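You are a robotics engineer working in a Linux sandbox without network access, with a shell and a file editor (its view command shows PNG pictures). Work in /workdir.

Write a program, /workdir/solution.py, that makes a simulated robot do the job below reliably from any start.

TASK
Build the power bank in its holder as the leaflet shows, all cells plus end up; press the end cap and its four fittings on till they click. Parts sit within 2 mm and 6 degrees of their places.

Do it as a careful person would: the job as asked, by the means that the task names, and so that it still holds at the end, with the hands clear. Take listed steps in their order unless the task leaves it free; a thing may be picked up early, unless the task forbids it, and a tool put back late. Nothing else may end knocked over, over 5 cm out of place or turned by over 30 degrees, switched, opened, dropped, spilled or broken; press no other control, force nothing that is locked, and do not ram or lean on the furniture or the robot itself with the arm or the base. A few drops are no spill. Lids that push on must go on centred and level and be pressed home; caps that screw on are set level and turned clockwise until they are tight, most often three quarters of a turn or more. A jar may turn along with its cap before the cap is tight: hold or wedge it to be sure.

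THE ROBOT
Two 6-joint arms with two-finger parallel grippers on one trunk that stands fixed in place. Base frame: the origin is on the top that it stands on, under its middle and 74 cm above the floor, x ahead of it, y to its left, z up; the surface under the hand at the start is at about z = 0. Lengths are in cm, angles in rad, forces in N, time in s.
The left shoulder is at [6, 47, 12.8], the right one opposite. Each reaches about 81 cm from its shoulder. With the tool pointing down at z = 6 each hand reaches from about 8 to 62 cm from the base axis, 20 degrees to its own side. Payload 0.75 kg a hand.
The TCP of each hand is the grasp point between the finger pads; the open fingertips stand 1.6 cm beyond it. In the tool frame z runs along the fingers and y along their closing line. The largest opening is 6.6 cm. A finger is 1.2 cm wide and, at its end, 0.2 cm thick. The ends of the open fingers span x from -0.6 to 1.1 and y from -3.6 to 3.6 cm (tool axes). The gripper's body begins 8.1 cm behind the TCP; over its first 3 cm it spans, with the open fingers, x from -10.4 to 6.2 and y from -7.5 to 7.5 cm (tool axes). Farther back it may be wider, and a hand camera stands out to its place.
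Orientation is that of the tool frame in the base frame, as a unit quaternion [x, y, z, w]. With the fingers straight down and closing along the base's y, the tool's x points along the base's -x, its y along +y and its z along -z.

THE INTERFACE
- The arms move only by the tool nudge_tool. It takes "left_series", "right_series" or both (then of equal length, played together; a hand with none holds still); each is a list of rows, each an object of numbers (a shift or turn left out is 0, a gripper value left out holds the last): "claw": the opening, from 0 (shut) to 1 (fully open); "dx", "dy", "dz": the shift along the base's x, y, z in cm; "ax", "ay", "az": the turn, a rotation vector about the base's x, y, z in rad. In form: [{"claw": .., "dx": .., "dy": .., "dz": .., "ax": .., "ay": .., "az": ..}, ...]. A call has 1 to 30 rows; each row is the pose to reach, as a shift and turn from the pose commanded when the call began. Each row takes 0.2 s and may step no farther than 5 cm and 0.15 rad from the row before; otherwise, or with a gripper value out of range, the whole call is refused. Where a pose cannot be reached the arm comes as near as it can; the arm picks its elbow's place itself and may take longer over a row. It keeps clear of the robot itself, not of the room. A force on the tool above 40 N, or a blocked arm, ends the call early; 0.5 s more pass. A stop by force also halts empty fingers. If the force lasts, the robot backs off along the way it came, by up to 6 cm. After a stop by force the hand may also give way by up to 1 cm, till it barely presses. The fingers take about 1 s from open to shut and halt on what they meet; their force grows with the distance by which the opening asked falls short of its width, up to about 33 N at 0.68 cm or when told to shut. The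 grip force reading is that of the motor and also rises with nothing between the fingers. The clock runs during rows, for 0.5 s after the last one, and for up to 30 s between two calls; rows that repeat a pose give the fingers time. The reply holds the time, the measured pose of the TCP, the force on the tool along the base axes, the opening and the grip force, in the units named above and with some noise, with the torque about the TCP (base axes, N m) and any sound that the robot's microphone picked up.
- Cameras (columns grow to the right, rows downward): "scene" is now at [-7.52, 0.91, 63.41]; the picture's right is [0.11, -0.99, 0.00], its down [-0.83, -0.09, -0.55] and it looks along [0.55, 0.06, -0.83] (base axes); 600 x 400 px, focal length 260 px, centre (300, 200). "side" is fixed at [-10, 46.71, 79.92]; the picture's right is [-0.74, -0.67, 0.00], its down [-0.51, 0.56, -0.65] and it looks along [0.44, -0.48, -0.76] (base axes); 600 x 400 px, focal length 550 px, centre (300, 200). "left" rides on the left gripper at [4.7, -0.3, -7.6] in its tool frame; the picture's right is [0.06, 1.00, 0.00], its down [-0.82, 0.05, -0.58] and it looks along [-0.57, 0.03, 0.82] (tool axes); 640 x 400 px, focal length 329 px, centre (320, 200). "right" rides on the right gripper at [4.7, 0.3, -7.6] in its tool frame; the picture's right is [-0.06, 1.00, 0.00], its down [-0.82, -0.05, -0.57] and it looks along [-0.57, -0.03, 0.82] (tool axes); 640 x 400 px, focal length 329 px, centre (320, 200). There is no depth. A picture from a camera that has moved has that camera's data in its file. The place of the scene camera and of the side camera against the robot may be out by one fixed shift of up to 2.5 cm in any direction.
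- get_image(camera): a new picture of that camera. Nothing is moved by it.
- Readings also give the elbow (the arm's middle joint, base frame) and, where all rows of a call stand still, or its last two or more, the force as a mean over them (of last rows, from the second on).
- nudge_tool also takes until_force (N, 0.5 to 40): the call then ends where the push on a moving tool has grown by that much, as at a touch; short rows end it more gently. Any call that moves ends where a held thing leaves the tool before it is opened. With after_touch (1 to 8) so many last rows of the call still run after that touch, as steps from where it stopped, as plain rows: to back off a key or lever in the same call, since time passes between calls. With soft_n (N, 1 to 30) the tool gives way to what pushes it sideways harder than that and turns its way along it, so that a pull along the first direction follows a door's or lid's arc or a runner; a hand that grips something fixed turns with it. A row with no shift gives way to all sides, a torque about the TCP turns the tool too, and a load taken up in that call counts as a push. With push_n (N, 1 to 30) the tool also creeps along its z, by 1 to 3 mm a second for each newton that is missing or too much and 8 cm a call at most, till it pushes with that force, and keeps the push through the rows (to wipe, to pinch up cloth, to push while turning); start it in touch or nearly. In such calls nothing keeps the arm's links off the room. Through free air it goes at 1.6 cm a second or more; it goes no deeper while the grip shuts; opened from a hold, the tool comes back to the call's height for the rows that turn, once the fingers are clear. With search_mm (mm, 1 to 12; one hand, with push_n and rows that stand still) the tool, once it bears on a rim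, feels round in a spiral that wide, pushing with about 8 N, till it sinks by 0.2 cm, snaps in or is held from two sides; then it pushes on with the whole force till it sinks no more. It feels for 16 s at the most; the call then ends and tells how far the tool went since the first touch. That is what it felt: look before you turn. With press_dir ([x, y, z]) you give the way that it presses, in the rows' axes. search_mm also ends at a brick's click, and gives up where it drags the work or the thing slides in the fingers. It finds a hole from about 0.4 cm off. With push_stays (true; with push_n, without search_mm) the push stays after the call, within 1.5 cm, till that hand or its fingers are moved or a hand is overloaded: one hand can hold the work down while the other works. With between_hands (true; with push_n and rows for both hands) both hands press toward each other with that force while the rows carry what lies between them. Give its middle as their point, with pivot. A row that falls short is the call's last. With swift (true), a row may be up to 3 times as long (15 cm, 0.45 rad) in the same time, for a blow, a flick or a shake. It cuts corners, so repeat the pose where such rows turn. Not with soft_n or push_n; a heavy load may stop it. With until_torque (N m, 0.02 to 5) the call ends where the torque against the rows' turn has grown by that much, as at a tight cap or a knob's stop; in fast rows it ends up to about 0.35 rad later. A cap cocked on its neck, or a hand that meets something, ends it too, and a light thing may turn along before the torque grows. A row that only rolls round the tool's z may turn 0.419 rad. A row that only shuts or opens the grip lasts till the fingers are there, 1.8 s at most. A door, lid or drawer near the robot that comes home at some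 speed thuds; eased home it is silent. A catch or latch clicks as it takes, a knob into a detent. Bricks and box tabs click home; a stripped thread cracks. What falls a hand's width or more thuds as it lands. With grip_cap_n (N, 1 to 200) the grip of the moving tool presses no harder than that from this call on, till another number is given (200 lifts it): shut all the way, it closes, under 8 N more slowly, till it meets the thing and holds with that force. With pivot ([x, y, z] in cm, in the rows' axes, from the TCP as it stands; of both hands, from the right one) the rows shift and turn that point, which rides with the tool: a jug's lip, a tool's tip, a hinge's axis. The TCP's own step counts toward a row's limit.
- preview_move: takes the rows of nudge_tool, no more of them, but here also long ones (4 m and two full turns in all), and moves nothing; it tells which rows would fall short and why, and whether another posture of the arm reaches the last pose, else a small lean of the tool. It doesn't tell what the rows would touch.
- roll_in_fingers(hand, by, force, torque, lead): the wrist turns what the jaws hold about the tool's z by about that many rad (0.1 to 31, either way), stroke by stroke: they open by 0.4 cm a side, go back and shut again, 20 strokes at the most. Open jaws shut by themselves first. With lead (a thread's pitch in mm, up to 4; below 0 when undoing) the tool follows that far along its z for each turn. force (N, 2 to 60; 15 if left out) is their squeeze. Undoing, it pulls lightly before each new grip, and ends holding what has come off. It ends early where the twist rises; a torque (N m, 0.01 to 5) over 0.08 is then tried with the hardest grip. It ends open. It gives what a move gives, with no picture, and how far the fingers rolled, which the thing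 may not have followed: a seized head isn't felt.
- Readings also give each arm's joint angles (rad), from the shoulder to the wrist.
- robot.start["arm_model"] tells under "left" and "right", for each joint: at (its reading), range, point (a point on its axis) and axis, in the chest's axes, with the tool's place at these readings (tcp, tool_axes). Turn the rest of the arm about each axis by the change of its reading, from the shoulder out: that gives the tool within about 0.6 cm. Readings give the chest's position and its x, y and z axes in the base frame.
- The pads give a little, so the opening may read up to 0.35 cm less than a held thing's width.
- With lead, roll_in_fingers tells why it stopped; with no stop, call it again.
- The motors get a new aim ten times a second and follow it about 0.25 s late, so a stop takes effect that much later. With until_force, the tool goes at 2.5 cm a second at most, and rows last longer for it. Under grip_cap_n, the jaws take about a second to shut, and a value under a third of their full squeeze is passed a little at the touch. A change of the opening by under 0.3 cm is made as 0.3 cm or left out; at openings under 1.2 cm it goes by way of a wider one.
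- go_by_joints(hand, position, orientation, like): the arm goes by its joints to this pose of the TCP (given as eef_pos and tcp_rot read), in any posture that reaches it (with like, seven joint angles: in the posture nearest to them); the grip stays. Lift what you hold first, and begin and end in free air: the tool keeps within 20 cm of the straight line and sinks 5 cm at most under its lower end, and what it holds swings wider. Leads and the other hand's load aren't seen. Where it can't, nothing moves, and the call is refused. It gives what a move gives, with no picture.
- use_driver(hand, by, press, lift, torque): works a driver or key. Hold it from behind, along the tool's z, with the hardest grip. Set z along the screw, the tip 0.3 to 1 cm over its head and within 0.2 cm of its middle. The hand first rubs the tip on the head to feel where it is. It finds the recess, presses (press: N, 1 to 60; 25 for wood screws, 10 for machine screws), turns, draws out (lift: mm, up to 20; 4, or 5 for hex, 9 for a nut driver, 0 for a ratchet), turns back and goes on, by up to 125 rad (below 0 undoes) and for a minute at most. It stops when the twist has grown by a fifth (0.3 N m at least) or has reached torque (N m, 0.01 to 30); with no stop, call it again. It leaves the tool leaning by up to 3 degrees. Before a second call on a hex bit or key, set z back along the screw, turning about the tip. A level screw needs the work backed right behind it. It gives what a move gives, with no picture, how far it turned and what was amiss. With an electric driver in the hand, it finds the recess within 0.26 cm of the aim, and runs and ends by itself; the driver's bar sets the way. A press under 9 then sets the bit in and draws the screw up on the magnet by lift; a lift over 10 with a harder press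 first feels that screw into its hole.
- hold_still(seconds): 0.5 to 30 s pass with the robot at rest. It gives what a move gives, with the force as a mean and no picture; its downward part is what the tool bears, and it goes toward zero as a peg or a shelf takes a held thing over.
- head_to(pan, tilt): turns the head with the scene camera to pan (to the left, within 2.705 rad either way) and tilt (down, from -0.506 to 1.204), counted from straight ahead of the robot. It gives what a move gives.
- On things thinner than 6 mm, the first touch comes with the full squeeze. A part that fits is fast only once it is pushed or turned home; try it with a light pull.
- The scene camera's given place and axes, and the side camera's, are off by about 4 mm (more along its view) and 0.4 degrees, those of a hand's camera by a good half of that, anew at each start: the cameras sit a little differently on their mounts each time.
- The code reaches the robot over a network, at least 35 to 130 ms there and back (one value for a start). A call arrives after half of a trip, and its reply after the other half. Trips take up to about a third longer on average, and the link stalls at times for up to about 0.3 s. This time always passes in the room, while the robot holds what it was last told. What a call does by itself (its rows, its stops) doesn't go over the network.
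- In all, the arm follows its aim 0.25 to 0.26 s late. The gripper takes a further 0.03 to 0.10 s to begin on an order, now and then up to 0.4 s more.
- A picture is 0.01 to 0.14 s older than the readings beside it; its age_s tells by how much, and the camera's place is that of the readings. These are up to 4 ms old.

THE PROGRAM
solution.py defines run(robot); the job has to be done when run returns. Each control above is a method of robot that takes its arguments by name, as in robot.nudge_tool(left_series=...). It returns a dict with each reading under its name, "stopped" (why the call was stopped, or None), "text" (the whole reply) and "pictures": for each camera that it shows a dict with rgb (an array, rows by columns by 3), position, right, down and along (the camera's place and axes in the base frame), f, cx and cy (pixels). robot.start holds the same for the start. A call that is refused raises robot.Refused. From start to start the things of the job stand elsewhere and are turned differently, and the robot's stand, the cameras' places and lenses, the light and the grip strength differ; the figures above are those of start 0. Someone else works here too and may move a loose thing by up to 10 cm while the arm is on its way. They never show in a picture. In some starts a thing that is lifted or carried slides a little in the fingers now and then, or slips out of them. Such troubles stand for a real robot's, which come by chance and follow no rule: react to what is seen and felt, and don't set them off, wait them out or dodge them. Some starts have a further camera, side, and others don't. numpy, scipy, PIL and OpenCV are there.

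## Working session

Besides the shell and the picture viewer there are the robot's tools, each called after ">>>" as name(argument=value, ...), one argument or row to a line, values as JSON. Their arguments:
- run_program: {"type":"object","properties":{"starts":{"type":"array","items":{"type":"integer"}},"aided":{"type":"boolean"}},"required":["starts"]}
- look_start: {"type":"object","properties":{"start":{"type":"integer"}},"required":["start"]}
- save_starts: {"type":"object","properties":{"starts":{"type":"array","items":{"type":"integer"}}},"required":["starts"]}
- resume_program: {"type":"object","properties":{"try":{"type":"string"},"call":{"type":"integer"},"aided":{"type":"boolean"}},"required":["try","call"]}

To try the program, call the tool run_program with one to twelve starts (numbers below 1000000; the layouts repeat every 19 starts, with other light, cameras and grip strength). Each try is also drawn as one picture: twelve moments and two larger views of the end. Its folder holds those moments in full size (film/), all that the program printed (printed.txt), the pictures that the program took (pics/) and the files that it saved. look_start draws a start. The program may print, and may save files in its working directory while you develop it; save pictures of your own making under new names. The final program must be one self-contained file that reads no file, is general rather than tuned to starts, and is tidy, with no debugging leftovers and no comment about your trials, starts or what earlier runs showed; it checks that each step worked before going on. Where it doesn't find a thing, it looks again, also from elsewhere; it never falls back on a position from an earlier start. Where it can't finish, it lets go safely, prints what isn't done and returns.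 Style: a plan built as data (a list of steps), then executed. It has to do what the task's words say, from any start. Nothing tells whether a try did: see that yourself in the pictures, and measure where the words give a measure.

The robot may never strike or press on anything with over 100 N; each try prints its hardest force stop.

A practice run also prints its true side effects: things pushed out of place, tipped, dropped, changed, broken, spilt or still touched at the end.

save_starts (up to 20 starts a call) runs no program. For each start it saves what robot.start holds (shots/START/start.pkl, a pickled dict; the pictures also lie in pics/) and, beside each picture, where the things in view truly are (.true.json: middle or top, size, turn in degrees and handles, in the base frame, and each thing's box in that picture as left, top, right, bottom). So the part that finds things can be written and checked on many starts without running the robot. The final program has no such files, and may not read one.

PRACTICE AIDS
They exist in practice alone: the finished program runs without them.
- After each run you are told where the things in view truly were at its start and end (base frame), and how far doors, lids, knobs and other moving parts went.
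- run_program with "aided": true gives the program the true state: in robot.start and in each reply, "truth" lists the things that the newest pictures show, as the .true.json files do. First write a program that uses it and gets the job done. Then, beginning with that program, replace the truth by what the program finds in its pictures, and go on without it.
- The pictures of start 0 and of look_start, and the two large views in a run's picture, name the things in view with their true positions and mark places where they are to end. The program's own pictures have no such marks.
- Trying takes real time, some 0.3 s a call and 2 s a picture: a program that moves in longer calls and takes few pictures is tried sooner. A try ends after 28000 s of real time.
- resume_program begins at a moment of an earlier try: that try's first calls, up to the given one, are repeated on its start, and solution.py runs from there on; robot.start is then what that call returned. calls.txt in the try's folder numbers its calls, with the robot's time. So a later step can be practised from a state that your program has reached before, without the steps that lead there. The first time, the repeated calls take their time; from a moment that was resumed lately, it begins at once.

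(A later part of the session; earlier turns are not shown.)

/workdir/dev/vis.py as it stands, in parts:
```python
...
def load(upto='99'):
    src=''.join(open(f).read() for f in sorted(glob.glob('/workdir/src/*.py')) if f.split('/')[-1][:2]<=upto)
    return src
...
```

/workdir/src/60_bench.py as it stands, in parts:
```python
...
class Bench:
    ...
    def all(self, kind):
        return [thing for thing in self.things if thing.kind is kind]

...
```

```bash
cd /workdir && cat src/50_arm.py src/55_space.py
```

```text
# ---------------------------------------------------------------- the arms

class Chain:
    """The kinematics of one arm, with the errors of its joint readings."""

    JOINTS = [0, 1, 3, 4, 5, 6]
    UNSURE = np.r_[[2.5 * DEG] * 6, [0.6 * DEG] * 4, [0.5] * 3, [0.4 * DEG] * 3]

    def __init__(self, model, chest):
        self.at, self.range, points, axes = (np.array(model[key], float)[self.JOINTS]
                                             for key in ('at', 'range', 'point', 'axis'))
        self.points, self.axes = apply(chest, points), unit(axes) @ chest[:3, :3].T
        self.home = chest @ pose(model['tcp'], Rotation.from_matrix(np.array(model['tool_axes']).T).as_matrix())
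        self.shoulder = self.points[1]
        self.errors = np.zeros(len(self.UNSURE))

    def nominal(self, q):
        """The tool's pose, its Jacobian and the places of the joints, if the readings were true."""
        R, t, axes, points = np.eye(3), np.zeros(3), [], []
        for axis, point, angle in zip(self.axes, self.points, q - self.at):
            axes.append(R @ axis)
            points.append(R @ point + t)
            R = R @ turn(axis * angle)
            t = points[-1] - R @ point
        T, axes, points = pose(t, R) @ self.home, np.array(axes), np.array(points)
        return T, np.vstack([np.cross(axes, T[:3, 3] - points).T, axes.T]), points

    def bent(self, q, errors=None):
        """The same with the errors: offsets of the joints, their sag under gravity and a shift of the whole arm."""
        errors = self.errors if errors is None else errors
        T, J, _ = self.nominal(q)
        lever = (J[2] - 12 * np.cross(J[3:].T, T[:3, 2])[:, 2]) / 50
        T, J, points = self.nominal(q + errors[:6] + np.r_[0, errors[6:10], 0] * lever)
        return step6(errors[10:]) @ T, J, points

    def tool(self, q):
        return self.bent(q)[0]

    def solve(self, T, q, model=None):
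        """The joints near q that bring the tool to T, or None."""
        for _ in range(20):
            now, J, _ = (model or self.bent)(q)
            dq = np.linalg.solve(J + 1e-9 * np.eye(6), gap6(now, T))
            size = np.abs(dq).max()
            q = q + dq * min(1.0, 0.5 / max(size, 1e-9))
            if size < 2e-5:
                return q
        return None

    def posture(self, T):
        """The joints for T with the elbow up and the wrist bent down, or None if a joint would be near its end."""
        wrist = T[:3, 3] - 20 * T[:3, 2] - self.shoulder
        if np.linalg.norm(wrist) > 59.0:
            return None
        q = self.at.copy()
        before = self.points[4] - self.shoulder
        q[0] = wrap(q[0] + (np.arctan2(wrist[1], wrist[0]) - np.arctan2(before[1], before[0])) * self.axes[0, 2])
        q[1:5] = 0.4, 1.1, 0.0, 1.5
        now, J, _ = self.nominal(q)
        spun = now[:3, :3].T @ T[:3, :3]
        q[5] += np.arctan2(spun[1, 0] - spun[0, 1], spun[0, 0] + spun[1, 1]) * np.sign(J[3:, 5] @ now[:3, 2])
        q = self.solve(T, q)
        if q is None:
            return None
        q[5] = wrap(q[5])
        return q if self.usable(q, 0.08) else None

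    def usable(self, q, margin):
        inside = (q > self.range[:, 0] + margin).all() and (q < self.range[:, 1] - margin).all()
        return inside and q[2] > 0.45 + margin and q[4] > 0.2 + margin and abs(q[3]) < 1.8 - margin


class Arm:
    """Moves one arm.  Friction keeps each joint behind its aim, so the aim is set that far ahead (`slack`)."""

    BAND = np.array([2.2, 14.0, 6.0, 3.5, 7.0, 3.5]) * 1e-3

    def __init__(self, robot, side):
        self.robot, self.side = robot, side
        start = robot.start
        chest = pose(start['chest position'], Rotation.from_matrix(np.array(start['chest axes']).T).as_matrix())
        self.chain = Chain(start['arm_model'][side], chest)
        self.slack = np.zeros(6)
        self.held = self.grip = None
        self.take(start)
        self.full = self.width
        self.mount = inv(self.read) @ View(start['pictures'][side]).T

    def take(self, reply):
        self.reply = reply
        self.read = pose(reply[self.side + '_eef_pos'], Rotation.from_quat(reply[self.side + '_tcp_rot']).as_matrix())
        q = np.array(reply[self.side + '_joint angles'])[Chain.JOINTS]
        exact = self.chain.solve(self.read, q, self.chain.nominal)
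        self.q = q if exact is None else exact
        self.width = reply[self.side + '_width']
        if self.held:
            self.held.T = self.T @ self.grip

    @property
    def T(self):
        return self.chain.tool(self.q)

    def view(self):
        view = View(self.robot.get_image(camera=self.side)['pictures'][self.side], self.T @ self.mount)
        view.hand = Fingers(view, self.mount, self.width)
        return view

    def send(self, rows, width=None, **how):
        """Runs rows of shifts and turns; tells whether they ran to their end."""
        series = [dict(zip(('dx', 'dy', 'dz', 'ax', 'ay', 'az'), map(float, row))) for row in rows]
        if width is not None:
            series = [dict(row, claw=float(np.clip(width / self.full, 0, 1))) for row in series]
        self.take(self.robot.nudge_tool(**{self.side + '_series': series}, **how))
        if self.reply['stopped']:
            self.slack = np.zeros(6)
        return not self.reply['stopped']

    def jaws(self, width):
        return self.send(np.zeros((2, 6)), width)

    def follow(self, path, width=None, rest=0):
        """Runs through a list of joint angles, and rests for some rows at its end."""
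        path = list(path) + [path[-1]] * rest
        for first in range(0, len(path), 28):
            origin, before, rows = self.chain.tool(self.q + self.slack), path[first - 1] if first else self.q, []
            last = np.zeros(6)
            for q in path[first:first + 28]:
                self.slack = np.where(np.abs(q - before) > 3e-4, np.sign(q - before) * self.BAND, self.slack)
                step = gap6(origin, self.chain.tool(q + self.slack)) - last
                last = last + step / max(1.0, np.linalg.norm(step[:3]) / 4.8, np.linalg.norm(step[3:]) / 0.14)
                rows.append(last)
                before = q
            if not self.send(rows, width):
                return False
        return True

    def creep(self, T, turning=False, **how):
        """A short step to T, or to its position alone.  The arm ignores tiny turns, so a turn starts with a wiggle."""
        used = np.repeat([1, turning], 3)
        want, J = gap6(self.T, T) * used, self.chain.nominal(self.q)[1]
        n = int(np.ceil(max(np.linalg.norm(want[:3]) / 0.5, np.linalg.norm(want[3:]) / 0.05, 0.5)))
        shares, wiggle = np.arange(1, n + 1)[:, None] / n, np.zeros((n + turning, 6))
        if turning:
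            shares = np.vstack([shares[:1] / 2, shares])
            wiggle[:-1, 3:] = T[:3, 2] * 0.025
        step = want.copy()
        for _ in range(25):
            rows, slack = shares * step + wiggle, self.slack
            aims = np.linalg.solve(J, rows.T).T
            for change in np.diff(aims, axis=0, prepend=0):
                slack = np.clip(slack + change, -self.BAND, self.BAND)
            step += (want - J @ (aims[-1] - slack + self.slack)) * used
        before = self.q
        if not self.send(rows, **how):
            return False
        went = self.q - before
        self.slack = np.where((np.abs(went) > 4e-3) & (not turning), np.sign(went) * self.BAND, slack)
        return True

    def line(self, T, cm=1.0, q=None):
        """The joint angles along the straight way to T, as far as the arm reaches."""
        path = [self.q if q is None else q]
        start = self.chain.tool(path[0])
        gap = gap6(start, T)
        n = int(np.ceil(max(np.linalg.norm(gap[:3]) / cm, np.linalg.norm(gap[3:]) / 0.07, 0.5)))
        for k in range(1, n + 1):
            q = self.chain.solve(moved(start, gap * k / n), path[-1])
            if q is None or not self.chain.usable(q, 0.02):
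                break
            path.append(q)
        return path[1:] or path

    def arc(self, start, goal):
        """The joint angles between two postures, all joints in step, easing in and out."""
        speeds = np.array([self.chain.nominal(q)[1] @ (goal - start) for q in np.linspace(start, goal, 5)])
        n = max(np.linalg.norm(speeds[:, :3], axis=1).max() / 3.0, np.linalg.norm(speeds[:, 3:], axis=1).max() / 0.1)
        steps = np.r_[0.5, np.ones(int(n)), 0.5]
        return [start + (goal - start) * part for part in np.cumsum(steps) / steps.sum()]
# ---------------------------------------------------------------- keeping clear

class Trouble(Exception):
    """A step went wrong."""


def lattice(xs, ys, zs, radius):
    points = np.stack(np.meshgrid(xs, ys, zs), -1).reshape(-1, 3)
    return np.c_[points, np.full(len(points), radius)]


def finger_balls():
    balls = []
    for z in (1.4, 0.8, 0.1, -0.7, -1.6, -2.5, -3.5, -5.0, -6.5):
        part = min((1.46 - z) / 5, 1.2)
        balls.append(lattice(np.linspace(-0.11 - 1.8 * part, 0.94 + 0.9 * part, 3), (0.5 * part + 0.1, 2.6 * part + 0.2), [z],
                             0.1 + 0.35 * part))
    return np.vstack(balls)


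FINGER = finger_balls()
PALM = np.vstack([lattice((-2, 0, 2), np.linspace(-6.8, 6.8, 9), [-8.8], 1.4),
                  lattice((3.5, 5.3), (-1, 1), [-8.2], 1.6), lattice((-9.6, -7, -4.5), (-1.5, 1.5), (-11.3, -13.5), 1.6),
                  lattice([0], [0], (-12, -15, -18, -21), 4.5)])
POLE = [Thing(Kind('pole', (9.4, 9.4, 7), [], turns=0), np.eye(4)),
        Thing(Kind('pole', (6.4, 6.4, 70), [], turns=0), spin(EY, -5 * DEG))]


def room(arm, q, width, obstacles, load=None):
    """How far the arm in posture q, with the points `load` in its tool frame, stays from the table and the obstacles."""
    T, _, joints = arm.chain.bent(q)
    finger = FINGER + (0, width / 2, 0, 0)
    balls = np.vstack([finger, finger * (1, -1, 1, 1), PALM] + ([] if load is None else [np.c_[load, load[:, 0] * 0]]))
    points = np.vstack([apply(T, balls[:, :3]), np.linspace(joints[2], joints[4], 7)])
    radii = np.r_[balls[:, 3], np.full(7, 4.0)]
    least = (points[:, 2] - radii).min()
    for thing in obstacles:
        near = np.linalg.norm(points - thing.middle, axis=1) - radii < np.linalg.norm(thing.kind.size) / 2 + least
        if near.any():
            least = min(least, (thing.distance(points[near]) - radii[near]).min())
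    return least


def lifted(arm, q, height):
    """Posture q with the arm swung up at the shoulder till the tool is that high."""
    q = q.copy()
    while arm.chain.tool(q)[2, 3] < height and q[1] > -1.0:
        q += (0, -0.02, 0, 0, 0.02 * (q[4] < 2.05), 0)
    return q


def route(arm, goal, width, obstacles):
    """The lowest of some ways to the posture `goal` that keeps clear, or None."""
    load = apply(arm.grip, arm.held.outline()) if arm.held else None
    ends = [room(arm, q, width, obstacles, load) for q in (arm.q, goal)]
    for height, drawn_in in ((0, 0), (11, 0), (14, 0), (18, 0), (23, 0), (18, 0.4), (25, 0.4), (25, -0.4)):
        vias = [lifted(arm, q, height) for q in (arm.q, goal)]
        if drawn_in:
            vias.insert(1, lifted(arm, (vias[0] + vias[1]) / 2 + np.array([0, -0.7, 1, 0, -0.3, 0]) * drawn_in, height))
        path = [arm.q]
        for q in vias + [goal]:
            if np.abs(q - path[-1]).max() > 1e-6:
                path += arm.arc(path[-1], q)
        tips = np.array([arm.chain.tool(q)[:3, 3] for q in path])
        needed = np.minimum(1.5, np.min([end - 0.1 + 0.15 * np.linalg.norm(tips - tip, axis=1)
                                         for end, tip in zip(ends, tips[[0, -1]])], axis=0))
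        if all(arm.chain.usable(q, 0) and room(arm, q, width, obstacles, load) >= need for q, need in zip(path[1:], needed[1:])):
            return path[1:] or path
    return None
```

```bash
cd /workdir && cat src/60_bench.py src/80_skills.py src/90_plan.py dev/hooks.py dev/x_t1.py dev/build.sh
```

```text
# ---------------------------------------------------------------- the bench: what is where, and how the arms get there

def facing(rot, point, seen_at):
    """The tool's pose, turned as `rot`, that has the point at these tool coordinates."""
    return pose(point - rot[:3, :3] @ seen_at, rot[:3, :3])


class Bench:
    def __init__(self, robot):
        self.robot = robot
        self.arms = [Arm(robot, side) for side in ('left', 'right')]
        self.things = list(POLE)

    def all(self, kind):
        return [thing for thing in self.things if thing.kind is kind]

    def one(self, kind):
        return self.all(kind)[0]

    def others(self, *these):
        return [thing for thing in self.things if thing not in these]

    # -- moving

    def fits(self, arm, T, width, *ignored, load=None):
        """The room that the arm has at pose T; less than none if it is out of reach."""
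        q = arm.chain.posture(T)
        return -9.0 if q is None else room(arm, q, width, self.others(arm.held, *ignored), load)

    def travel(self, arm, T, width=None, rest=2):
        for other in self.arms:
            if other is not arm and np.linalg.norm(other.T[:3, 3] - self.home(other)[:3, 3]) > 6:
                self.go(other, self.home(other), other.full, 0)
        self.go(arm, T, width, rest)

    def go(self, arm, T, width, rest):
        goal = arm.chain.posture(T)
        for _ in range(3):
            path = goal is not None and route(arm, goal, max(width or 0, arm.width), self.others(arm.held))
            if not path:
                raise Trouble('the %s arm has no free way' % arm.side)
            if width is not None:
                rest = max(rest, int(abs(width - arm.width) + 1) - len(path))
            if arm.follow(path, width, rest):
                return
        raise Trouble('the %s arm was stopped: %s' % (arm.side, arm.reply['stopped']))

    @staticmethod
    def home(arm):
        return tool_pose(arm.chain.shoulder * (1, 0.9, 0) + (18, 0, 24), 0)

    # -- measuring

    def locate(self, views, things, cm, deg, slide=0):
        """Fits the things, as one, to the views.  Returns how well the last view agrees with that."""
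        lead, view = things[0], views[-1]
        if slide:
            edges = [e for e in (Edges(view, thing, self.things) for thing in things) if len(e)]
            if not edges:
                return 0.0
            point = apply(edges[0].body.T, edges[0].p.mean(0))
            jump = pose(view.on_level(view.project(point) + best_slide(edges, slide)[0], point[2]) - point)
            for thing in things:
                thing.T = jump @ thing.T
        turns = np.broadcast_to(deg, 3) * (1, 1, lead.kind.turns > 0)
        frees = [Free(things, pose(lead.middle, lead.T[:3, :3]), spread(cm, turns))]
        frees += [Free([v], v.T, spread(0.008, 0.04)) for v in views]
        poses = [v.T for v in views]
        edges = refine([(v, thing) for v in views for thing in things], frees, self.things,
                       (8, 6, 4, 3, 2, 2) if slide else (4, 3, 2, 2))
        last = edges[-len(things):]
        count = sum(len(e) for e in last)
        agreement = sum(e.agreement() * len(e) for e in last) / count if count > 10 else 0.0
        for v, T in zip(views, poses):
            v.T = T
        return agreement

    def calibrate(self, arm, first):
        """Looks at the holder from several sides and fits the errors of the arm's readings and of its camera's mount."""
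        group, chain, mount = [self.one(HOLDER), self.one(BASE)], arm.chain, arm.mount
        homes = [thing.T for thing in group]
        ahead = np.arctan2(*(group[0].pos - chain.shoulder)[1::-1])
        inward = np.sign(chain.shoulder[1])
        unsure = np.r_[chain.UNSURE, [0.25] * 3, [0.3 * DEG] * 3, np.array([2, 2, 0.1]) * (1 if first else 1e-4)]
        x, shots = np.zeros(len(unsure)), []

        def unpack(x):
            return x[:16], mount @ step6(x[16:22]), homes[0] @ flat(x[22], x[23], 0, x[24])

        def misfit(x):
            errors, camera, holder = unpack(x)
            found = [weight @ log6(inv(seen) @ inv(holder) @ chain.bent(q, errors)[0] @ camera) for q, seen, weight, _ in shots]
            return np.concatenate(found + [shot[3].misfit(camera) * 0.7 for shot in shots[2:]] + [x / unsure])

        for heading, lean, height, width in ((0, 8, 11, 6.6), (50, 0, 10, 6.6), (100, -10, 10, 5.2), (-40, 10, 10, 6.6),
                                             (-85, -10, 10, 4), (0, 35, 10, 6.6), (-25, 20, 15, 2.5), (10, 12, 20, 1)):
            aim = np.array([4.7 - (height + 7.6) * np.tan((21 if width > 4.5 else 14) * DEG), 0, height])
            options = [raised(facing(tool_pose((0, 0, 0), ahead + heading * DEG * inward, (lean + more) * DEG), group[1].middle, aim), up)
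                       for up in (0, 2, 4) for more in (0, 8 if abs(heading) < 90 else -8)]
            T = next((T for T in options if self.fits(arm, T, arm.full) > 1.5), None)
            if T is None:
                continue
            self.travel(arm, T, width, rest=3)
            view = arm.view()
            edges = [e for e in (Edges(view, thing, self.things) for thing in group) if len(e)]
            du, dv = best_slide(edges, 12 if len(shots) > 1 else 50)[0] / view.f
            view.T = view.T @ step6(np.array([0, 0, 0, dv, -du, 0]))
            free = Free([view], view.T, spread(1, 3))
            edges = refine([(view, thing) for thing in group], [free], self.things, (12, 9, 6, 4, 3, 2))
            if edges[0].agreement() < 0.6:
                continue
            weight = np.linalg.inv(np.linalg.cholesky(free.cov + spread(0.008, 0.03)))
            shots.append((arm.q, inv(group[0].T) @ view.T, weight, view.hand))
            for shot in shots[2:]:
                shot[3].measure(arm.mount, 9 if len(shots) < 6 else 4)
            x = least_squares(misfit, x, x_scale=unsure, loss='soft_l1', f_scale=1.5, max_nfev=12).x
            chain.errors, arm.mount, holder = unpack(x)
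            for thing, home in zip(group, homes):
                thing.T = holder @ inv(homes[0]) @ home
        if len(shots) < 5:
            raise Trouble('the %s hand could not see the holder well enough' % arm.side)
# ---------------------------------------------------------------- picking and placing

PAD = np.array([0.42, 0.0, 1.1])
TIPS = Fingers.RIM[1:3]


def grasp(kind, heading, lean):
    """The tool's pose in the frame of the part that it grips."""
    rot = tool_pose((0, 0, 0), heading, lean)
    tips, pad = apply(rot, TIPS), apply(rot, PAD)
    return pose((-pad[0], -pad[1], kind.tip - tips[:, 2].min())) @ rot


@dataclass
class Move:
    """How a thing is carried: `hold` is the tool's pose in the thing's frame, `turn` spins its goal about z."""
    arm: Arm
    thing: Thing
    hold: np.ndarray
    turn: float
    span: float
    gap: float


class Builder(Bench):

    def choose(self, things, goal):
        """The best way to bring one of the things to the goal."""
        best, best_score = None, -np.inf
        for thing in things:
            kind = thing.kind
            for arm in self.arms:
                away = 0.0 if goal[:3, 0] @ (goal[:3, 3] - arm.chain.shoulder) > 0 else np.pi
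                turns = np.arange(kind.turns or 12) * 2 * np.pi / (kind.turns or 12)
                for rank, lean in enumerate(kind.leans):
                    at_goal = goal @ grasp(kind, away, lean * DEG)
                    q = arm.chain.posture(raised(at_goal, 4.5))
                    if q is None or self.fits(arm, at_goal, kind.size[1], *self.things[2:]) < 0:
                        continue
                    for turn in turns:
                        hold = grasp(kind, away + turn, lean * DEG)
                        T = thing.T @ hold
                        p = arm.chain.posture(T)
                        if p is None or min(self.fits(arm, look, arm.full) for look in self.looks(T)) < 0.3:
                            continue
                        for gap in (1.4, 0.7):
                            space = room(arm, p, kind.size[1] + gap, self.others(thing, *self.all(MAT)))
                            score = (min(space, 0.8) * 3 + gap - 0.4 * rank + 4 * min(q[2], 0.9) + 3 * min(p[2], 0.9)
                                     - 0.5 * abs(p[5] + 0.3) - 2 * max(p[4] - 1.9, 0))
                            if space > -0.05 and score > best_score:
                                best, best_score = Move(arm, thing, hold, -turn, kind.size[1], gap), score
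        return best

    @staticmethod
    def looks(T):
        point = apply(T, PAD)
        return facing(T, point, (-3.0, 0, 9.0)), facing(T, point, (0.0, 0, 5.0))

    def lower(self, arm, T, heights, tolerance):
        """Comes down in steps to the last height over T, and starts anew until it arrives close to the plumb line."""
        for attempt in range(4):
            if attempt:
                arm.follow(arm.line(raised(T, heights[0] + 0.8)))
            for k, height in enumerate(heights):
                if not arm.creep(raised(T, height), k < 2 and len(heights) > k + 2):
                    raise Trouble('the hand met something')
            error = gap6(arm.T, T)
            if np.hypot(*error[:2]) + 4 * abs(error[5]) * (tolerance < 0.1) < tolerance * (1 + 0.25 * attempt):
                return

    def pick(self, move):
        arm, thing = move.arm, move.thing
        views = []
        for k in range(2):
            self.travel(arm, self.looks(thing.T @ move.hold)[k], arm.full)
            views.append(arm.view())
            if self.locate(views, [thing], (0.5, 0.5, 0.2), (2, 2, 6), slide=(25, 0)[k]) < 0.55:
                raise Trouble('the %s is not where it was' % thing.kind.name)
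        T = thing.T @ move.hold
        arm.follow(arm.line(raised(T, 2.4), 0.6), move.span + move.gap, rest=2)
        self.lower(arm, T, (1.7, 1.0, 0.45), 0.12)
        arm.creep(T)
        before = thing.T
        arm.jaws(0)
        if abs(arm.width - move.span + 0.15) > 0.4:
            raise Trouble('the fingers missed the %s' % thing.kind.name)
        grip = inv(arm.T) @ before
        grip[1, 3] -= apply(grip, apply(move.hold, PAD) * (1, 0, 1))[1]
        arm.held, arm.grip = thing, grip
        arm.follow(arm.line(raised(arm.T, 4.0), 0.8), rest=2)
        self.check_grip(arm, arm.view(), 0.06, 2.0)

    def check_grip(self, arm, view, cm, deg):
        """Measures how the thing sits in the fingers."""
        thing = arm.held
        about = arm.T @ pose(PAD)
        free = Free([thing], about, spread((cm, 0.03, cm), (deg / 2, deg, deg / 2)))
        edges = refine([(view, thing)], [free], self.things, (6, 4, 3, 2))
        arm.grip = inv(arm.T) @ thing.T
        return edges[0].agreement()

    def tool_for(self, arm, goal):
        """The tool's pose that brings the held thing to the goal."""
        T = goal @ inv(arm.grip)
        if not arm.held.kind.turns:
            across = goal[:3, :3].T @ T[:3, 1]
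            T = goal @ spin(EZ, wrap(np.pi / 2 - np.arctan2(across[1], across[0]), np.pi)) @ inv(arm.grip)
        return T

    def place(self, move, step):
        arm, thing = move.arm, move.thing
        support = [t for t in self.all(step.on) if t.built]
        views = []

        def target():
            return self.tool_for(arm, support[0].T @ flat(*step.at, move.turn))

        for back, aside in ((4.0, 3.5), (2.0, -3.5), (0, 0)):
            T = target()
            offset = unit(T[:3, 0] * (1, 1, 0)) * back + T[:3, 1] * aside
            self.travel(arm, raised(pose(offset) @ T, step.depth + 2.8))
            views.append(arm.view())
            self.check_grip(arm, views[-1], 0.03, 1.0)
            self.locate(views, support, 0.1, 0.4)
        T = target()
        self.lower(arm, raised(T, step.depth), (2.2, 1.6, 1.1, 0.65, 0.25), 0.06)
        for height in np.linspace(step.depth - 0.2, -0.1, int(step.depth / 0.7) + 2):
            arm.creep(raised(T, height))
        arm.held, thing.built = None, True
        arm.jaws(move.span + 0.8)
        arm.follow(arm.line(raised(arm.T, 3.5), 0.8))
        self.travel(arm, self.looks(T)[0], arm.full)
        view = arm.view()
        self.locate([view], support, 0.05, 0.3)
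        self.locate([view], [thing], 0.3, 2)
# ---------------------------------------------------------------- the plan

@dataclass
class Step:
    """A part goes to `at` in the frame of the part `on`; it is guided over the last `depth` of its way down."""
    kind: Kind
    on: Kind
    at: tuple
    depth: float
    click: bool = False


PLAN = [*[Step(CELL, BASE, (x, 0, 0.4), 2.0) for x in BORES[::-1]],
        Step(SPACER, BASE, (0, 0, 6.25), 0.65),
        Step(STRIP, SPACER, (0, 0, 0.82), 0.55),
        Step(BOARD, SPACER, (0, 0, 1.1), 0.3),
        Step(GAUGE, BOARD, (WINDOW, 0, 0.16), 0.25),
        Step(SLEEVE, BASE, (0, 0, 1.2), 6.9),
        Step(CAP, SLEEVE, (0, 0, 6.95), 0.2, True),
        Step(RED, CAP, (BUTTON, 0, 0.45), 0.55, True),
        Step(YELLOW, CAP, (LENS, 0, 0.45), 0.55, True),
        *[Step(COVER, CAP, (x, 0, 0.45), 0.55, True) for x in PORTS]]
import pickle, time, traceback
np.set_printoptions(precision=2,suppress=True,linewidth=200)
LOG=open('log.txt','w'); PICS=[]; T0=time.time(); NCALL=[0]
def log(*a):
    LOG.write(' '.join(str(x) for x in a)+'\n'); LOG.flush()
def v6(g): return '%s mm %s deg'%(np.round(g[:3]*10,1),np.round(g[3:]/DEG,1))
def draw(view,edges,name):
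    z=2; im=(np.clip(view.rgb[:,:,::-1],0,1)**.7*255).astype(np.uint8); im=cv2.resize(im,None,fx=z,fy=z,interpolation=cv2.INTER_CUBIC)
    for e in edges:
        if not len(e): continue
        e.measure(2.0); uv=e.project()[0]; err=e.misfit()[0]
        for p,r,s in zip(uv,err,e.sure):
            q=(p+.5)*z-.5
            cv2.circle(im,(int(q[0]*16),int(q[1]*16)),16,(0,255,0) if s>0 and abs(r)<.6 else (0,255,255) if s>0 and abs(r)<1.2 else (0,0,255),-1,cv2.LINE_AA,4)
    cv2.imwrite(name,cv2.rotate(im,cv2.ROTATE_180),[1,85])
_send=Arm.send
def send(self,rows,width=None,**how):
    r=_send(self,rows,width,**how); NCALL[0]+=1; o=self.reply
    extra={k:v for k,v in o.items() if not k.startswith(('left','right','chest','head','text','pictures','truth')) and k!='t' and v}
    if extra or how: log('   call',NCALL[0],how,extra,'F',o[self.side+'_force'])
    return r
Arm.send=send
_view=Arm.view
def view(self):
    v=_view(self); NCALL[0]+=1; v.n=NCALL[0]; v.side=self.side; v.drawn=[]; return v
Arm.view=view
_refine=refine
def refine(pairs,*a,**k):
    e=_refine(pairs,*a,**k); v=pairs[-1][0]
    if hasattr(v,'n'):
        v.drawn=[x for x in v.drawn if not any(x.body is y.body for y in e)]+[x for x in e if x.view is v]; v.dirty=True
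        draw(v,v.drawn,'o%04d.jpg'%v.n)
    return e
_creep=Arm.creep
def creep(self,T,turning=False,**how):
    r=_creep(self,T,turning,**how); log('   creep',NCALL[0],'z %.2f'%T[2,3],'err',v6(gap6(T,self.T)),'F',self.reply[self.side+'_force']); return r
Arm.creep=creep
_locate=Bench.locate
def locate(self,views,things,*a,**k):
    T=things[0].T; r=_locate(self,views,things,*a,**k)
    log('  locate',views[-1].n,things[0].kind.name,'agree %.2f'%r,'moved',v6(gap6(T,things[0].T)),'at',things[0].pos,'tilt %.1f'%(tilt_of(things[0].T)/DEG)); return r
Bench.locate=locate
_cg=Builder.check_grip
def check_grip(self,arm,view,*a,**k):
    g=arm.grip; r=_cg(self,arm,view,*a,**k); log('  grip',view.n,'agree',r,'moved',v6(gap6(pose(-PAD)@g@inv(g)@pose(PAD),pose(-PAD)@arm.grip@inv(g)@pose(PAD))),'w',arm.width); return r
Builder.check_grip=check_grip
def save(b,name):
    pickle.dump(dict(things=[(t.kind.name,t.T,t.built) for t in b.things[2:]],arms=[(a.chain.errors,a.mount,a.slack,a.full) for a in b.arms],n=NCALL[0]),open(name,'wb'))
def from_truth(b,robot):
    seen={}
    for t in robot.start['truth']: seen[(t['name'],tuple(t['centre']))]=t
    for t in robot.get_image(camera='scene')['truth']: seen[(t['name'],tuple(t['centre']))]=t
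    NCALL[0]+=1
    for t in seen.values():
        for k,n in ((CELL,'purple cell'),(SPACER,'spacer'),(STRIP,'strip'),(BOARD,'board'),(GAUGE,'gauge'),(SLEEVE,'sleeve'),(CAP,'end cap'),(RED,'red'),(YELLOW,'yellow'),(COVER,'cover')):
            if n in t['name']: b.things.append(Thing(k,flat(*t['centre'],t['yaw']*DEG)@spin(EX,t.get('tilt',0)*DEG)@shift(z=-k.size[2]/2)))
    hx,hy=b.one(CAP).pos[:2]+(-7.5,20); Y=-np.pi/2
    b.things+=[Thing(HOLDER,flat(hx,hy,.3,Y)),Thing(BASE,flat(hx,hy,1.1,Y)),Thing(MAT,flat(hx+5.5,hy,0,Y)),Thing(RACK,flat(hx-1,hy+17.5,.3,Y)),
        Thing(Kind('leaflet',(2,44,27),[]),flat(hx+23,-11,0)@spin(EY,10*DEG))]
    b.one(BASE).built=True
def run(robot):
    b=Builder(robot); from_truth(b,robot)
    try:
        for k,a in enumerate(b.arms):
            b.calibrate(a,k==0); log('calibrated',a.chain.errors[:6]/DEG,log6(a.mount),b.one(HOLDER).pos,time.time()-T0)
        for step in PLAN[:4]:
            goal=[t for t in b.all(step.on) if t.built][0].T@shift(*step.at)
            m=b.choose([t for t in b.all(step.kind) if not t.built and tilt_of(t.T)<.3],goal)
            log('STEP',step.kind.name,NCALL[0],m.arm.side,m.thing.pos,'turn',m.turn,'gap',m.gap,'lean %.0f'%(180-tilt_of(m.hold)/DEG),'time %.0f'%(time.time()-T0))
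            b.pick(m); b.place(m,step); log('RESULT',v6(log6(inv(b.one(step.on).T@flat(*step.at,m.turn))@m.thing.T)))
    except Exception:
        log(traceback.format_exc()); print('failed')
#!/bin/sh
# usage: build.sh [extra files appended after src/*.py]  -> solution.py
cd /workdir
python3 - "$@" <<'P'
import glob,sys
fs=sorted(glob.glob('src/*.py'))+sys.argv[1:]
open('solution.py','w').write('\n\n\n'.join(open(f).read().strip('\n') for f in fs)+'\n')
compile(open('solution.py').read(),'solution.py','exec')
P
```

View /workdir/start0/pics/000_scene.png

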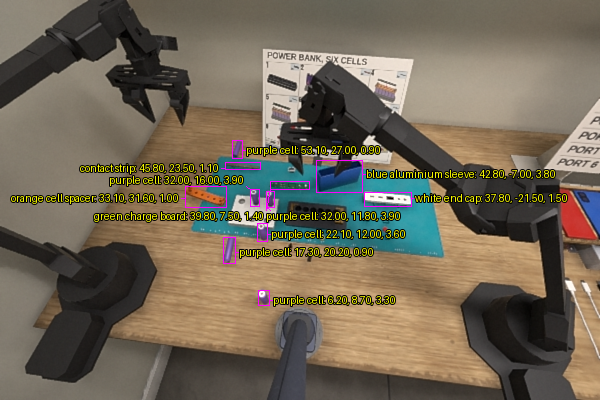

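```bash
cd /workdir && ls runs runs/015_start2 runs/015_start2/* | head -120; cat runs/015_start2/log.txt | tail -70; cat runs/015_start2/printed.txt; cat shots/2/pics/*scene.true.json | head -50; ls shots/2/pics
```

```text
runs/015_start2/calls.txt
runs/015_start2/film.png
runs/015_start2/log.txt
runs/015_start2/o0004.jpg
runs/015_start2/o0006.jpg
runs/015_start2/o0008.jpg
runs/015_start2/o0011.jpg
runs/015_start2/o0013.jpg
runs/015_start2/o0015.jpg
runs/015_start2/o0017.jpg
runs/015_start2/o0019.jpg
runs/015_start2/o0022.jpg
runs/015_start2/o0024.jpg
runs/015_start2/o0026.jpg
runs/015_start2/o0029.jpg
runs/015_start2/o0031.jpg
runs/015_start2/o0033.jpg
runs/015_start2/o0035.jpg
runs/015_start2/o0037.jpg
runs/015_start2/o0039.jpg
runs/015_start2/o0041.jpg
runs/015_start2/o0049.jpg
runs/015_start2/o0051.jpg
runs/015_start2/o0053.jpg
runs/015_start2/o0055.jpg
runs/015_start2/o0074.jpg
runs/015_start2/o0077.jpg
runs/015_start2/o0079.jpg
runs/015_start2/o0087.jpg
runs/015_start2/printed.txt
runs/015_start2/solution.py

runs:
002_start7
003_start7
004_start0
005_start0
006_start0
007_start0
008_start0
009_start0
010_start0
011_start0
011_start1
011_start2
012_start0
013_start3
014_start1
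014_start2
015_start2

runs/015_start2:
calls.txt
film
film.png
log.txt
o0004.jpg
o0006.jpg
o0008.jpg
o0011.jpg
o0013.jpg
o0015.jpg
o0017.jpg
o0019.jpg
o0022.jpg
o0024.jpg
o0026.jpg
o0029.jpg
o0031.jpg
o0033.jpg
o0035.jpg
o0037.jpg
o0039.jpg
o0041.jpg
o0049.jpg
o0051.jpg
o0053.jpg
o0055.jpg
o0074.jpg
o0077.jpg
o0079.jpg
o0087.jpg
pics
printed.txt
solution.py

runs/015_start2/film:
00_0s.png
01_7s.png
02_22s.png
03_39s.png
04_56s.png
05_73s.png
06_85s.png
07_95s.png
08_107s.png
09_120s.png
10_136s.png
11_143s.png

runs/015_start2/pics:
000_left.json
000_left.png
000_right.json
000_right.png
000_scene.json
000_scene.png
000_side.json
000_side.png
001_scene.json
001_scene.png
005_left.json
005_left.png
007_left.json
007_left.png
010_left.json
010_left.png
014_left.json
014_left.png
016_left.json
calibrated [ 0.19  0.48 -0.24 -2.13  1.07 -0.57] [ 4.52 -0.34 -7.28 -0.49 -0.46  1.46] [30.21 -1.12  0.3 ] 43.34374666213989
calibrated [ 1.76 -0.01  0.24 -4.53 -1.49 -0.39] [ 4.82  0.42 -7.64 -0.47 -0.5   1.58] [30.21 -1.12  0.3 ] 88.87653493881226
STEP cell 37 right [19.5   6.9   0.05] turn -2.0943951023931953 gap 1.4 lean 10 time 90
  locate 39 cell agree 1.00 moved [-0.6  3.1 -1. ] mm [ 0.2 -0.3 -0. ] deg at [19.44  7.21 -0.05] tilt 0.4
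  locate 41 cell agree 1.00 moved [-0.1  0.1 -0.3] mm [-0.1 -0.  -0. ] deg at [19.43  7.22 -0.08] tilt 0.3
   creep 43 z 7.92 err [ 0.1  0.3 -0.7] mm [ 0.  -0.1  0.3] deg F [0.2, 1.2, 5.2]
   creep 44 z 7.22 err [-0.8 -0.4  0.7] mm [ 0.2 -0.3  0.4] deg F [0.7, 2.4, 5.9]
   creep 45 z 6.67 err [0.5 0.4 0.6] mm [ 0.1 -0.2  0.6] deg F [0.2, 2.3, 5.0]
   creep 46 z 6.22 err [-0.3  0.7 -0.3] mm [ 0.2 -0.3  0.7] deg F [1.7, 2.6, 5.5]
  grip 49 agree 0.9058823529411765 moved [-0.  -0.1 -0. ] mm [ 0.5  0.1 -0.1] deg w 1.7
  grip 51 agree 1.0 moved [ 0.1 -0.   0.1] mm [ 0.  0. -0.] deg w 1.7
  locate 51 base agree 1.00 moved [ 0.3 -0.  -0.3] mm [-0.  0.  0.] deg at [30.24 -1.12  1.07] tilt 0.0
  grip 53 agree 1.0 moved [ 0.  0. -0.] mm [-0.1  0.2  0. ] deg w 1.7
  locate 53 base agree 0.86 moved [ 0.1 -0.3  0.3] mm [-0.1 -0.   0. ] deg at [30.25 -1.15  1.11] tilt 0.1
  grip 55 agree 1.0 moved [0. 0. 0.] mm [-0.  0. -0.] deg w 1.7
  locate 55 base agree 0.83 moved [ 0.1  0.  -0. ] mm [-0.  -0.1 -0. ] deg at [30.25 -1.15  1.11] tilt 0.1
   creep 56 z 11.76 err [-0.7 -0.   0. ] mm [ 0.2 -0.1 -0. ] deg F [11.5, 15.6, 0.6]
   creep 57 z 11.16 err [ 1.6 -0.8  4.9] mm [ 0.4 -0.3  0.2] deg F [-3.3, -3.3, 0.6]
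   creep 58 z 10.66 err [0.  0.5 1.4] mm [ 0.5 -0.5  0.3] deg F [2.0, 0.6, 4.0]
   creep 59 z 10.21 err [-0.5 -0.2 -0.3] mm [ 0.4 -0.5  0.5] deg F [1.4, 0.3, 4.0]
   creep 60 z 9.81 err [-0.  -1.7  0.2] mm [ 0.4 -0.5  0.6] deg F [0.9, 2.4, 4.4]
   creep 62 z 11.76 err [-1.2  0.9  3.6] mm [0.1 0.2 0.5] deg F [-8.6, -10.4, -1.1]
   creep 63 z 11.16 err [1.6 1.3 1.8] mm [ 0.4 -0.6 -0.1] deg F [2.3, 2.1, 4.6]
   creep 64 z 10.66 err [0.2 0.6 0.6] mm [ 0.3 -0.7 -0.1] deg F [1.5, 2.1, 4.4]
   creep 65 z 10.21 err [0.5 0.3 1.1] mm [ 0.4 -0.8  0. ] deg F [1.1, 0.6, 4.2]
   creep 66 z 9.81 err [-0.4 -0.4 -0.6] mm [ 0.4 -0.8  0.1] deg F [2.1, 1.4, 5.5]
   creep 67 z 9.36 err [-0.3 -0.2 -0.1] mm [ 0.4 -0.8  0.2] deg F [1.8, 1.6, 5.6]
   creep 68 z 8.73 err [-0.1  0.3 -0.5] mm [ 0.4 -0.7  0.2] deg F [0.2, 0.9, 4.6]
   creep 69 z 8.10 err [ 0.  -0.1 -0.2] mm [ 0.5 -0.7  0.6] deg F [1.0, 2.3, 5.2]
   creep 70 z 7.46 err [-0.2  0.5  0.8] mm [ 0.5 -0.8  0.5] deg F [1.0, 0.7, 4.1]
  locate 74 base agree 0.79 moved [ 0.2  0.2 -0.1] mm [-0. -0. -0.] deg at [30.27 -1.13  1.09] tilt 0.1
  locate 74 cell agree 1.00 moved [ 0.4  0.1 -0.1] mm [-0.   0.4  0. ] deg at [30.38 -6.17  1.48] tilt 0.6
RESULT [-0.2 -1.3 -0.2] mm [-0.5  0.5 59.8] deg
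STEP cell 74 left [49.2  21.9   0.35] turn -1.0471975511965976 gap 1.4 lean 10 time 145
  locate 77 cell agree 1.00 moved [-2.4  5.1 -0.5] mm [-0.3 -0.1 -0. ] deg at [48.96 22.41  0.3 ] tilt 0.3
  locate 79 cell agree 1.00 moved [ 0.  -0.  -0.3] mm [ 0.  0. -0.] deg at [48.96 22.41  0.27] tilt 0.2
   creep 81 z 8.28 err [1.  0.4 1.7] mm [ 0.1 -0.2  0. ] deg F [3.3, -1.1, 4.6]
   creep 82 z 7.58 err [-0.4  0.1  0.7] mm [ 0.1 -0.2 -0. ] deg F [3.3, -0.3, 5.2]
   creep 83 z 7.03 err [-0.5 -0.4 -0.3] mm [ 0.2 -0.3 -0. ] deg F [3.1, -0.8, 5.3]
   creep 84 z 6.58 err [-0.9 -0.3  0. ] mm [ 0.2 -0.3 -0.1] deg F [2.6, -1.8, 6.1]
  grip 87 agree 0.9444444444444444 moved [-0.1  0.1  0.1] mm [-0.5  0.1  0.1] deg w 1.7
Traceback (most recent call last):
  File "solution.py", line 1187, in run
    b.pick(m); b.place(m,step); log('RESULT',v6(log6(inv(b.one(step.on).T@flat(*step.at,m.turn))@m.thing.T)))
               ~~~~~~~^^^^^^^^
  File "solution.py", line 1075, in place
    self.travel(arm, raised(pose(offset) @ T, step.depth + 2.8))
    ~~~~~~~~~~~^^^^^^^^^^^^^^^^^^^^^^^^^^^^^^^^^^^^^^^^^^^^^^^^^
  File "solution.py", line 865, in travel
    self.go(arm, T, width, rest)
    ~~~~~~~^^^^^^^^^^^^^^^^^^^^^
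  File "solution.py", line 872, in go
    raise Trouble('the %s arm has no free way' % arm.side)
<run_path>.Trouble: the left arm has no free way

failed
{"time_s": 0.0, "things": [{"name": "purple cell", "centre": [26.6, 20.2, 3.9], "size": [1.8, 1.8, 6.5], "yaw": -90.0, "tilt": 0, "foot_top_z": [0.6, 7.1], "box": [211, 198, 224, 216]}, {"name": "purple cell", "centre": [18.2, 15.3, 0.9], "size": [1.8, 1.8, 6.5], "yaw": 89.0, "tilt": 90, "foot_top_z": [-0.1, 2.0], "box": [229, 232, 241, 260]}, {"name": "purple cell", "centre": [19.5, 6.9, 3.3], "size": [1.8, 1.8, 6.5], "yaw": 161.0, "tilt": 0, "foot_top_z": [0.0, 6.5], "box": [265, 228, 275, 247]}, {"name": "purple cell", "centre": [49.2, 21.9, 3.6], "size": [1.8, 1.8, 6.5], "yaw": -107.0, "tilt": 0, "foot_top_z": [0.3, 6.8], "box": [222, 130, 233, 151]}, {"name": "purple cell", "centre": [32.0, 16.0, 3.9], "size": [1.8, 1.8, 6.5], "yaw": -90.0, "tilt": 0, "foot_top_z": [0.6, 7.1], "box": [233, 180, 244, 198]}, {"name": "purple cell", "centre": [32.0, 11.8, 3.9], "size": [1.8, 1.8, 6.5], "yaw": -90.0, "tilt": 0, "foot_top_z": [0.6, 7.1], "box": [250, 180, 260, 198]}, {"name": "orange cell spacer", "centre": [25.2, 25.6, 1.0], "size": [12.6, 2.4, 1.4], "yaw": 8.0, "tilt": 0, "foot_top_z": [0.3, 1.7], "box": [190, 196, 206, 243]}, {"name": "contact strip", "centre": [45.8, 23.5, 1.1], "size": [11.2, 1.1, 0.3], "yaw": -92.0, "tilt": 0, "foot_top_z": [1.0, 1.3], "box": [202, 152, 242, 158]}, {"name": "green charge board", "centre": [39.8, 7.5, 1.4], "size": [11.8, 2.0, 0.8], "yaw": -88.0, "tilt": 0, "foot_top_z": [1.0, 1.8], "box": [254, 171, 297, 177]}, {"name": "charge gauge", "centre": [45.8, 7.5, 1.3], "size": [2.0, 1.2, 0.6], "yaw": -90.0, "tilt": 0, "foot_top_z": [1.0, 1.6], "box": [274, 154, 281, 159]}, {"name": "blue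 aluminium sleeve", "centre": [44.0, -9.6, 3.8], "size": [13.1, 2.9, 7.1], "yaw": -89.0, "tilt": 0, "foot_top_z": [0.3, 7.4], "box": [314, 144, 366, 170]}, {"name": "white end cap", "centre": [37.8, -21.5, 1.5], "size": [13.1, 2.9, 1.0], "yaw": -90.0, "tilt": 0, "foot_top_z": [1.0, 2.0], "box": [358, 176, 409, 188]}, {"name": "rubber port cover", "centre": [13.9, -23.9, 0.6], "size": [1.7, 1.0, 1.1], "yaw": 63.0, "tilt": 0, "foot_top_z": [0.0, 1.1], "box": [401, 267, 410, 274]}, {"name": "rubber port cover", "centre": [26.2, -19.2, 0.9], "size": [1.7, 1.0, 1.1], "yaw": -81.0, "tilt": 0, "foot_top_z": [0.3, 1.4], "box": [375, 218, 383, 223]}, {"name": "red power button", "centre": [27.4, -26.2, 0.9], "size": [1.2, 1.2, 1.2], "yaw": 174.0, "tilt": 0, "foot_top_z": [0.3, 1.5]}, {"name": "yellow torch lens", "centre": [19.2, -12.9, 0.6], "size": [1.2, 1.2, 1.2], "yaw": 11.0, "tilt": 0, "foot_top_z": [0.0, 1.2]}]}000_left.json
000_left.png
000_left.true.json
000_right.json
000_right.png
000_right.true.json
000_scene.json
000_scene.png
000_scene.true.json
000_side.json
000_side.png
000_side.true.json
```

```bash
cd /workdir && ls v | head -80; cat dev/sheet.py; cat v/all.txt | head -40; cat runs/015_start2/calls.txt | head -20
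```

```text
a.png
all.txt
b.png
c.png
side0.png
side1.png
side2.png
import sys,pickle,cv2,numpy as np
def sheet(ims,cols,out='/workdir/v/a.png'):
    h=max(i.shape[0] for i in ims); w=max(i.shape[1] for i in ims)
    ims=[cv2.copyMakeBorder(i,0,h-i.shape[0],0,w-i.shape[1],0) for i in ims]
    while len(ims)%cols: ims.append(ims[0]*0)
    cv2.imwrite(out,np.vstack([np.hstack(ims[i:i+cols]) for i in range(0,len(ims),cols)]))
def gam(im,g=0.6): return (255*(im/255.)**g).astype(np.uint8)
def crop(p,cx,cy,w,h,z,g=0.7,rot=True):
    im=p['rgb'][:,:,::-1] if isinstance(p,dict) else p
    if rot: im=cv2.rotate(im,cv2.ROTATE_180)
    M=np.array([[z,0,-(cx-w/2)*z],[0,z,-(cy-h/2)*z]],float)
    return gam(cv2.warpAffine(np.ascontiguousarray(im),M,(int(w*z),int(h*z)),flags=cv2.INTER_CUBIC),g)
== start 0 [36.83, 33.57, 26.38] [28.97, -1.2, 22.33] [0.106, 0.983] ['scene', 'right', 'left', 'side'] [-7.52  0.91 63.41] 260.1 329.0 329.0 [6.0, 47.0, -4.8] [-0.0, 0.01, 12.8]
    blue aluminium sleeve [42.8, -7.0, 3.8] [13.1, 2.9, 7.1] -66.0 0 [0.3, 7.4] 
    charge gauge [45.8, 7.5, 1.3] [2.0, 1.2, 0.6] -90.0 0 [1.0, 1.6] 
    contact strip [45.8, 23.5, 1.1] [11.2, 1.1, 0.3] -92.0 0 [1.0, 1.3] 
    green charge board [39.8, 7.5, 1.4] [11.8, 2.0, 0.8] -88.0 0 [1.0, 1.8] 
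    orange cell spacer [33.1, 31.6, 1.0] [12.6, 2.4, 1.4] -105.0 0 [0.3, 1.7] 
    purple cell [6.2, 8.7, 3.3] [1.8, 1.8, 6.5] -2.0 0 [0.0, 6.5] 
    purple cell [17.3, 20.2, 0.9] [1.8, 1.8, 6.5] 93.0 90 [-0.1, 2.0] 
    purple cell [22.1, 12.0, 3.6] [1.8, 1.8, 6.5] 53.0 0 [0.3, 6.8] 
    purple cell [32.0, 11.8, 3.9] [1.8, 1.8, 6.5] -90.0 0 [0.6, 7.1] 
    purple cell [32.0, 16.0, 3.9] [1.8, 1.8, 6.5] -90.0 0 [0.6, 7.1] 
    purple cell [53.1, 27.0, 0.9] [1.8, 1.8, 6.5] -90.0 90 [-0.4, 2.2] 
    red power button [27.9, -20.4, 0.9] [1.2, 1.2, 1.2] -126.0 0 [0.3, 1.5] 
    rubber port cover [17.5, -0.7, 0.6] [1.7, 1.0, 1.1] -4.0 0 [0.0, 1.1] 
    rubber port cover [20.4, 4.5, 0.9] [1.7, 1.0, 1.1] -1.0 90 [0.0, 1.7] 
    white end cap [37.8, -21.5, 1.5] [13.1, 2.9, 1.0] -90.0 0 [1.0, 2.0] 
    yellow torch lens [23.5, -3.5, 0.9] [1.2, 1.2, 1.2] -32.0 0 [0.3, 1.5] 
== start 1 [35.46, 45.29, 28.49] [29.03, -0.0, 22.54] [0.223, 0.93] ['scene', 'right', 'left', 'side'] [-7.27  1.99 63.88] 294.0 329.0 329.0 [6.0, 47.0, -4.8] [-0.01, 0.02, 12.79]
    blue aluminium sleeve [44.6, -12.7, 3.8] [13.1, 2.9, 7.1] -115.0 0 [0.3, 7.4] 
    charge gauge [45.8, 12.5, 1.3] [2.0, 1.2, 0.6] -90.0 0 [1.0, 1.6] 
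    contact strip [45.8, 28.5, 1.1] [11.2, 1.1, 0.3] -92.0 0 [1.0, 1.3] 
    green charge board [39.8, 12.5, 1.4] [11.8, 2.0, 0.8] -88.0 0 [1.0, 1.8] 
    orange cell spacer [33.5, 37.1, 1.0] [12.6, 2.4, 1.4] -36.0 0 [0.3, 1.7] 
    purple cell [14.9, 21.8, 3.3] [1.8, 1.8, 6.5] 129.0 0 [0.0, 6.5] 
    purple cell [18.1, 19.8, 0.9] [1.8, 1.8, 6.5] 99.0 90 [-0.4, 2.2] 
    purple cell [26.6, 16.8, 3.9] [1.8, 1.8, 6.5] -90.0 0 [0.6, 7.1] 
    purple cell [32.0, 16.8, 3.9] [1.8, 1.8, 6.5] -90.0 0 [0.6, 7.1] 
    purple cell [32.0, 21.0, 3.9] [1.8, 1.8, 6.5] -90.0 0 [0.6, 7.1] 
    purple cell [43.8, 41.5, 0.9] [1.8, 1.8, 6.5] -4.0 90 [-0.3, 2.1] 
    red power button [20.8, -17.8, 0.6] [1.2, 1.2, 1.2] -90.0 0 [0.0, 1.2] 
    rubber port cover [22.0, -9.3, 0.9] [1.7, 1.0, 1.1] -102.0 0 [0.3, 1.4] 
    rubber port cover [26.3, -17.3, 0.9] [1.7, 1.0, 1.1] 107.0 9 [0.2, 1.6] 
    white end cap [37.8, -16.5, 1.5] [13.1, 2.9, 1.0] -90.0 0 [1.0, 2.0] 
    yellow torch lens [21.1, 9.7, 0.6] [1.2, 1.2, 1.2] -138.0 0 [0.0, 1.2] 
== start 2 [33.58, 25.03, 27.75] [27.48, -9.2, 27.18] [0.037, 1.005] ['scene', 'right', 'left', 'side'] [-7.66  0.3  63.23] 282.5 329.0 329.0 [6.0, 47.0, -4.8] [-0.01, -0.01, 12.78]
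    blue aluminium sleeve [44.0, -9.6, 3.8] [13.1, 2.9, 7.1] -89.0 0 [0.3, 7.4] 
    charge gauge [45.8, 7.5, 1.3] [2.0, 1.2, 0.6] -90.0 0 [1.0, 1.6] 
    contact strip [45.8, 23.5, 1.1] [11.2, 1.1, 0.3] -92.0 0 [1.0, 1.3] 
    green charge board [39.8, 7.5, 1.4] [11.8, 2.0, 0.8] -88.0 0 [1.0, 1.8] 
    orange cell spacer [25.2, 25.6, 1.0] [12.6, 2.4, 1.4] 8.0 0 [0.3, 1.7] 
1 0.1 s get_image
2 3.7 s nudge_tool
3 7.4 s nudge_tool
4 7.5 s get_image
5 11.0 s nudge_tool
6 11.1 s get_image
7 14.9 s nudge_tool
8 14.9 s get_image
9 21.5 s nudge_tool
10 22.3 s nudge_tool
11 22.3 s get_image
12 26.2 s nudge_tool
13 26.3 s get_image
14 31.8 s nudge_tool
15 31.9 s get_image
16 35.5 s nudge_tool
17 35.5 s get_image
18 38.7 s nudge_tool
19 38.8 s get_image
20 43.6 s nudge_tool
```

View /workdir/runs/015_start2/o0055.jpg

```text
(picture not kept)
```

View /workdir/runs/015_start2/o0074.jpg

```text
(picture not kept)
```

```bash
cd /workdir && python3 - <<'E'
import re
cur=None;D={}
for l in open('v/all.txt'):
    if l.startswith('=='): cur=int(l.split()[2]); D[cur]=[]; continue
    m=re.match(r'\s+(.*?) \[(.*?)\] \[(.*?)\] (\S+) (\S+) \[(.*?)\]',l)
    D[cur].append((m[1],[float(x) for x in m[2].split(',')],float(m[4]),float(m[5])))
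for k,v in D.items():
    cap=[x for x in v if 'cap' in x[0]][0][1]
    print(k,'H(%.0f,%.0f)'%(cap[0]-7.5,cap[1]+20),len(v),' '.join('%s(%.0f,%.0f,y%.0f,t%.0f)'%(n.split()[-1],p[0],p[1],y,t) for n,p,y,t in v if t>0))
E
python3 -c "
import pickle;s=pickle.load(open('/workdir/shots/2/start.pkl','rb'));print(s['arm_model']['left']['range']); print([k for k in s])"
```

```text
0 H(30,-2) 16 cell(17,20,y93,t90) cell(53,27,y-90,t90) cover(20,4,y-1,t90)
1 H(30,4) 16 cell(18,20,y99,t90) cell(44,42,y-4,t90) cover(26,-17,y107,t9)
2 H(30,-2) 16 cell(18,15,y89,t90)
3 H(20,-2) 16 
4 H(20,-2) 16 spacer(29,33,y-4,t7)
5 H(20,-2) 16 cell(7,16,y90,t90) cell(8,-10,y-87,t90)
6 H(30,-2) 16 spacer(35,33,y60,t3)
7 H(30,-2) 16 
8 H(30,-2) 16 cell(18,18,y-96,t90) cell(18,6,y-95,t90)
9 H(30,-2) 16 
10 H(20,-2) 16 cell(8,18,y-93,t90) cell(8,21,y92,t90)
11 H(30,-2) 16 cell(18,15,y87,t90)
12 H(30,-2) 16 cell(37,36,y179,t90)
13 H(30,-2) 16 cell(17,19,y91,t90) cover(21,-7,y104,t60)
14 H(30,-2) 16 cell(54,32,y-89,t90)
15 H(30,-2) 16 cell(18,16,y92,t90)
16 H(30,-2) 16 cell(54,27,y-89,t90)
17 H(20,-2) 16 
18 H(30,-2) 16 
[[-3.05433, 3.05433], [-1.81514, 1.22173], [0.0, 0.0], [0.03491, 3.10669], [-3.05433, 3.05433], [-1.8326, 2.19911], [-3.05433, 3.05433]]
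['stopped', 'text', 't', 'left_eef_pos', 'left_tcp_rot', 'left_force', 'left_moment', 'left_width', 'left_grip_force', 'left_joint angles', 'left_elbow', 'right_eef_pos', 'right_tcp_rot', 'right_force', 'right_moment', 'right_width', 'right_grip_force', 'right_joint angles', 'right_elbow', 'chest position', 'chest axes', 'head pan, tilt', 'pictures', 'arm_model']
```

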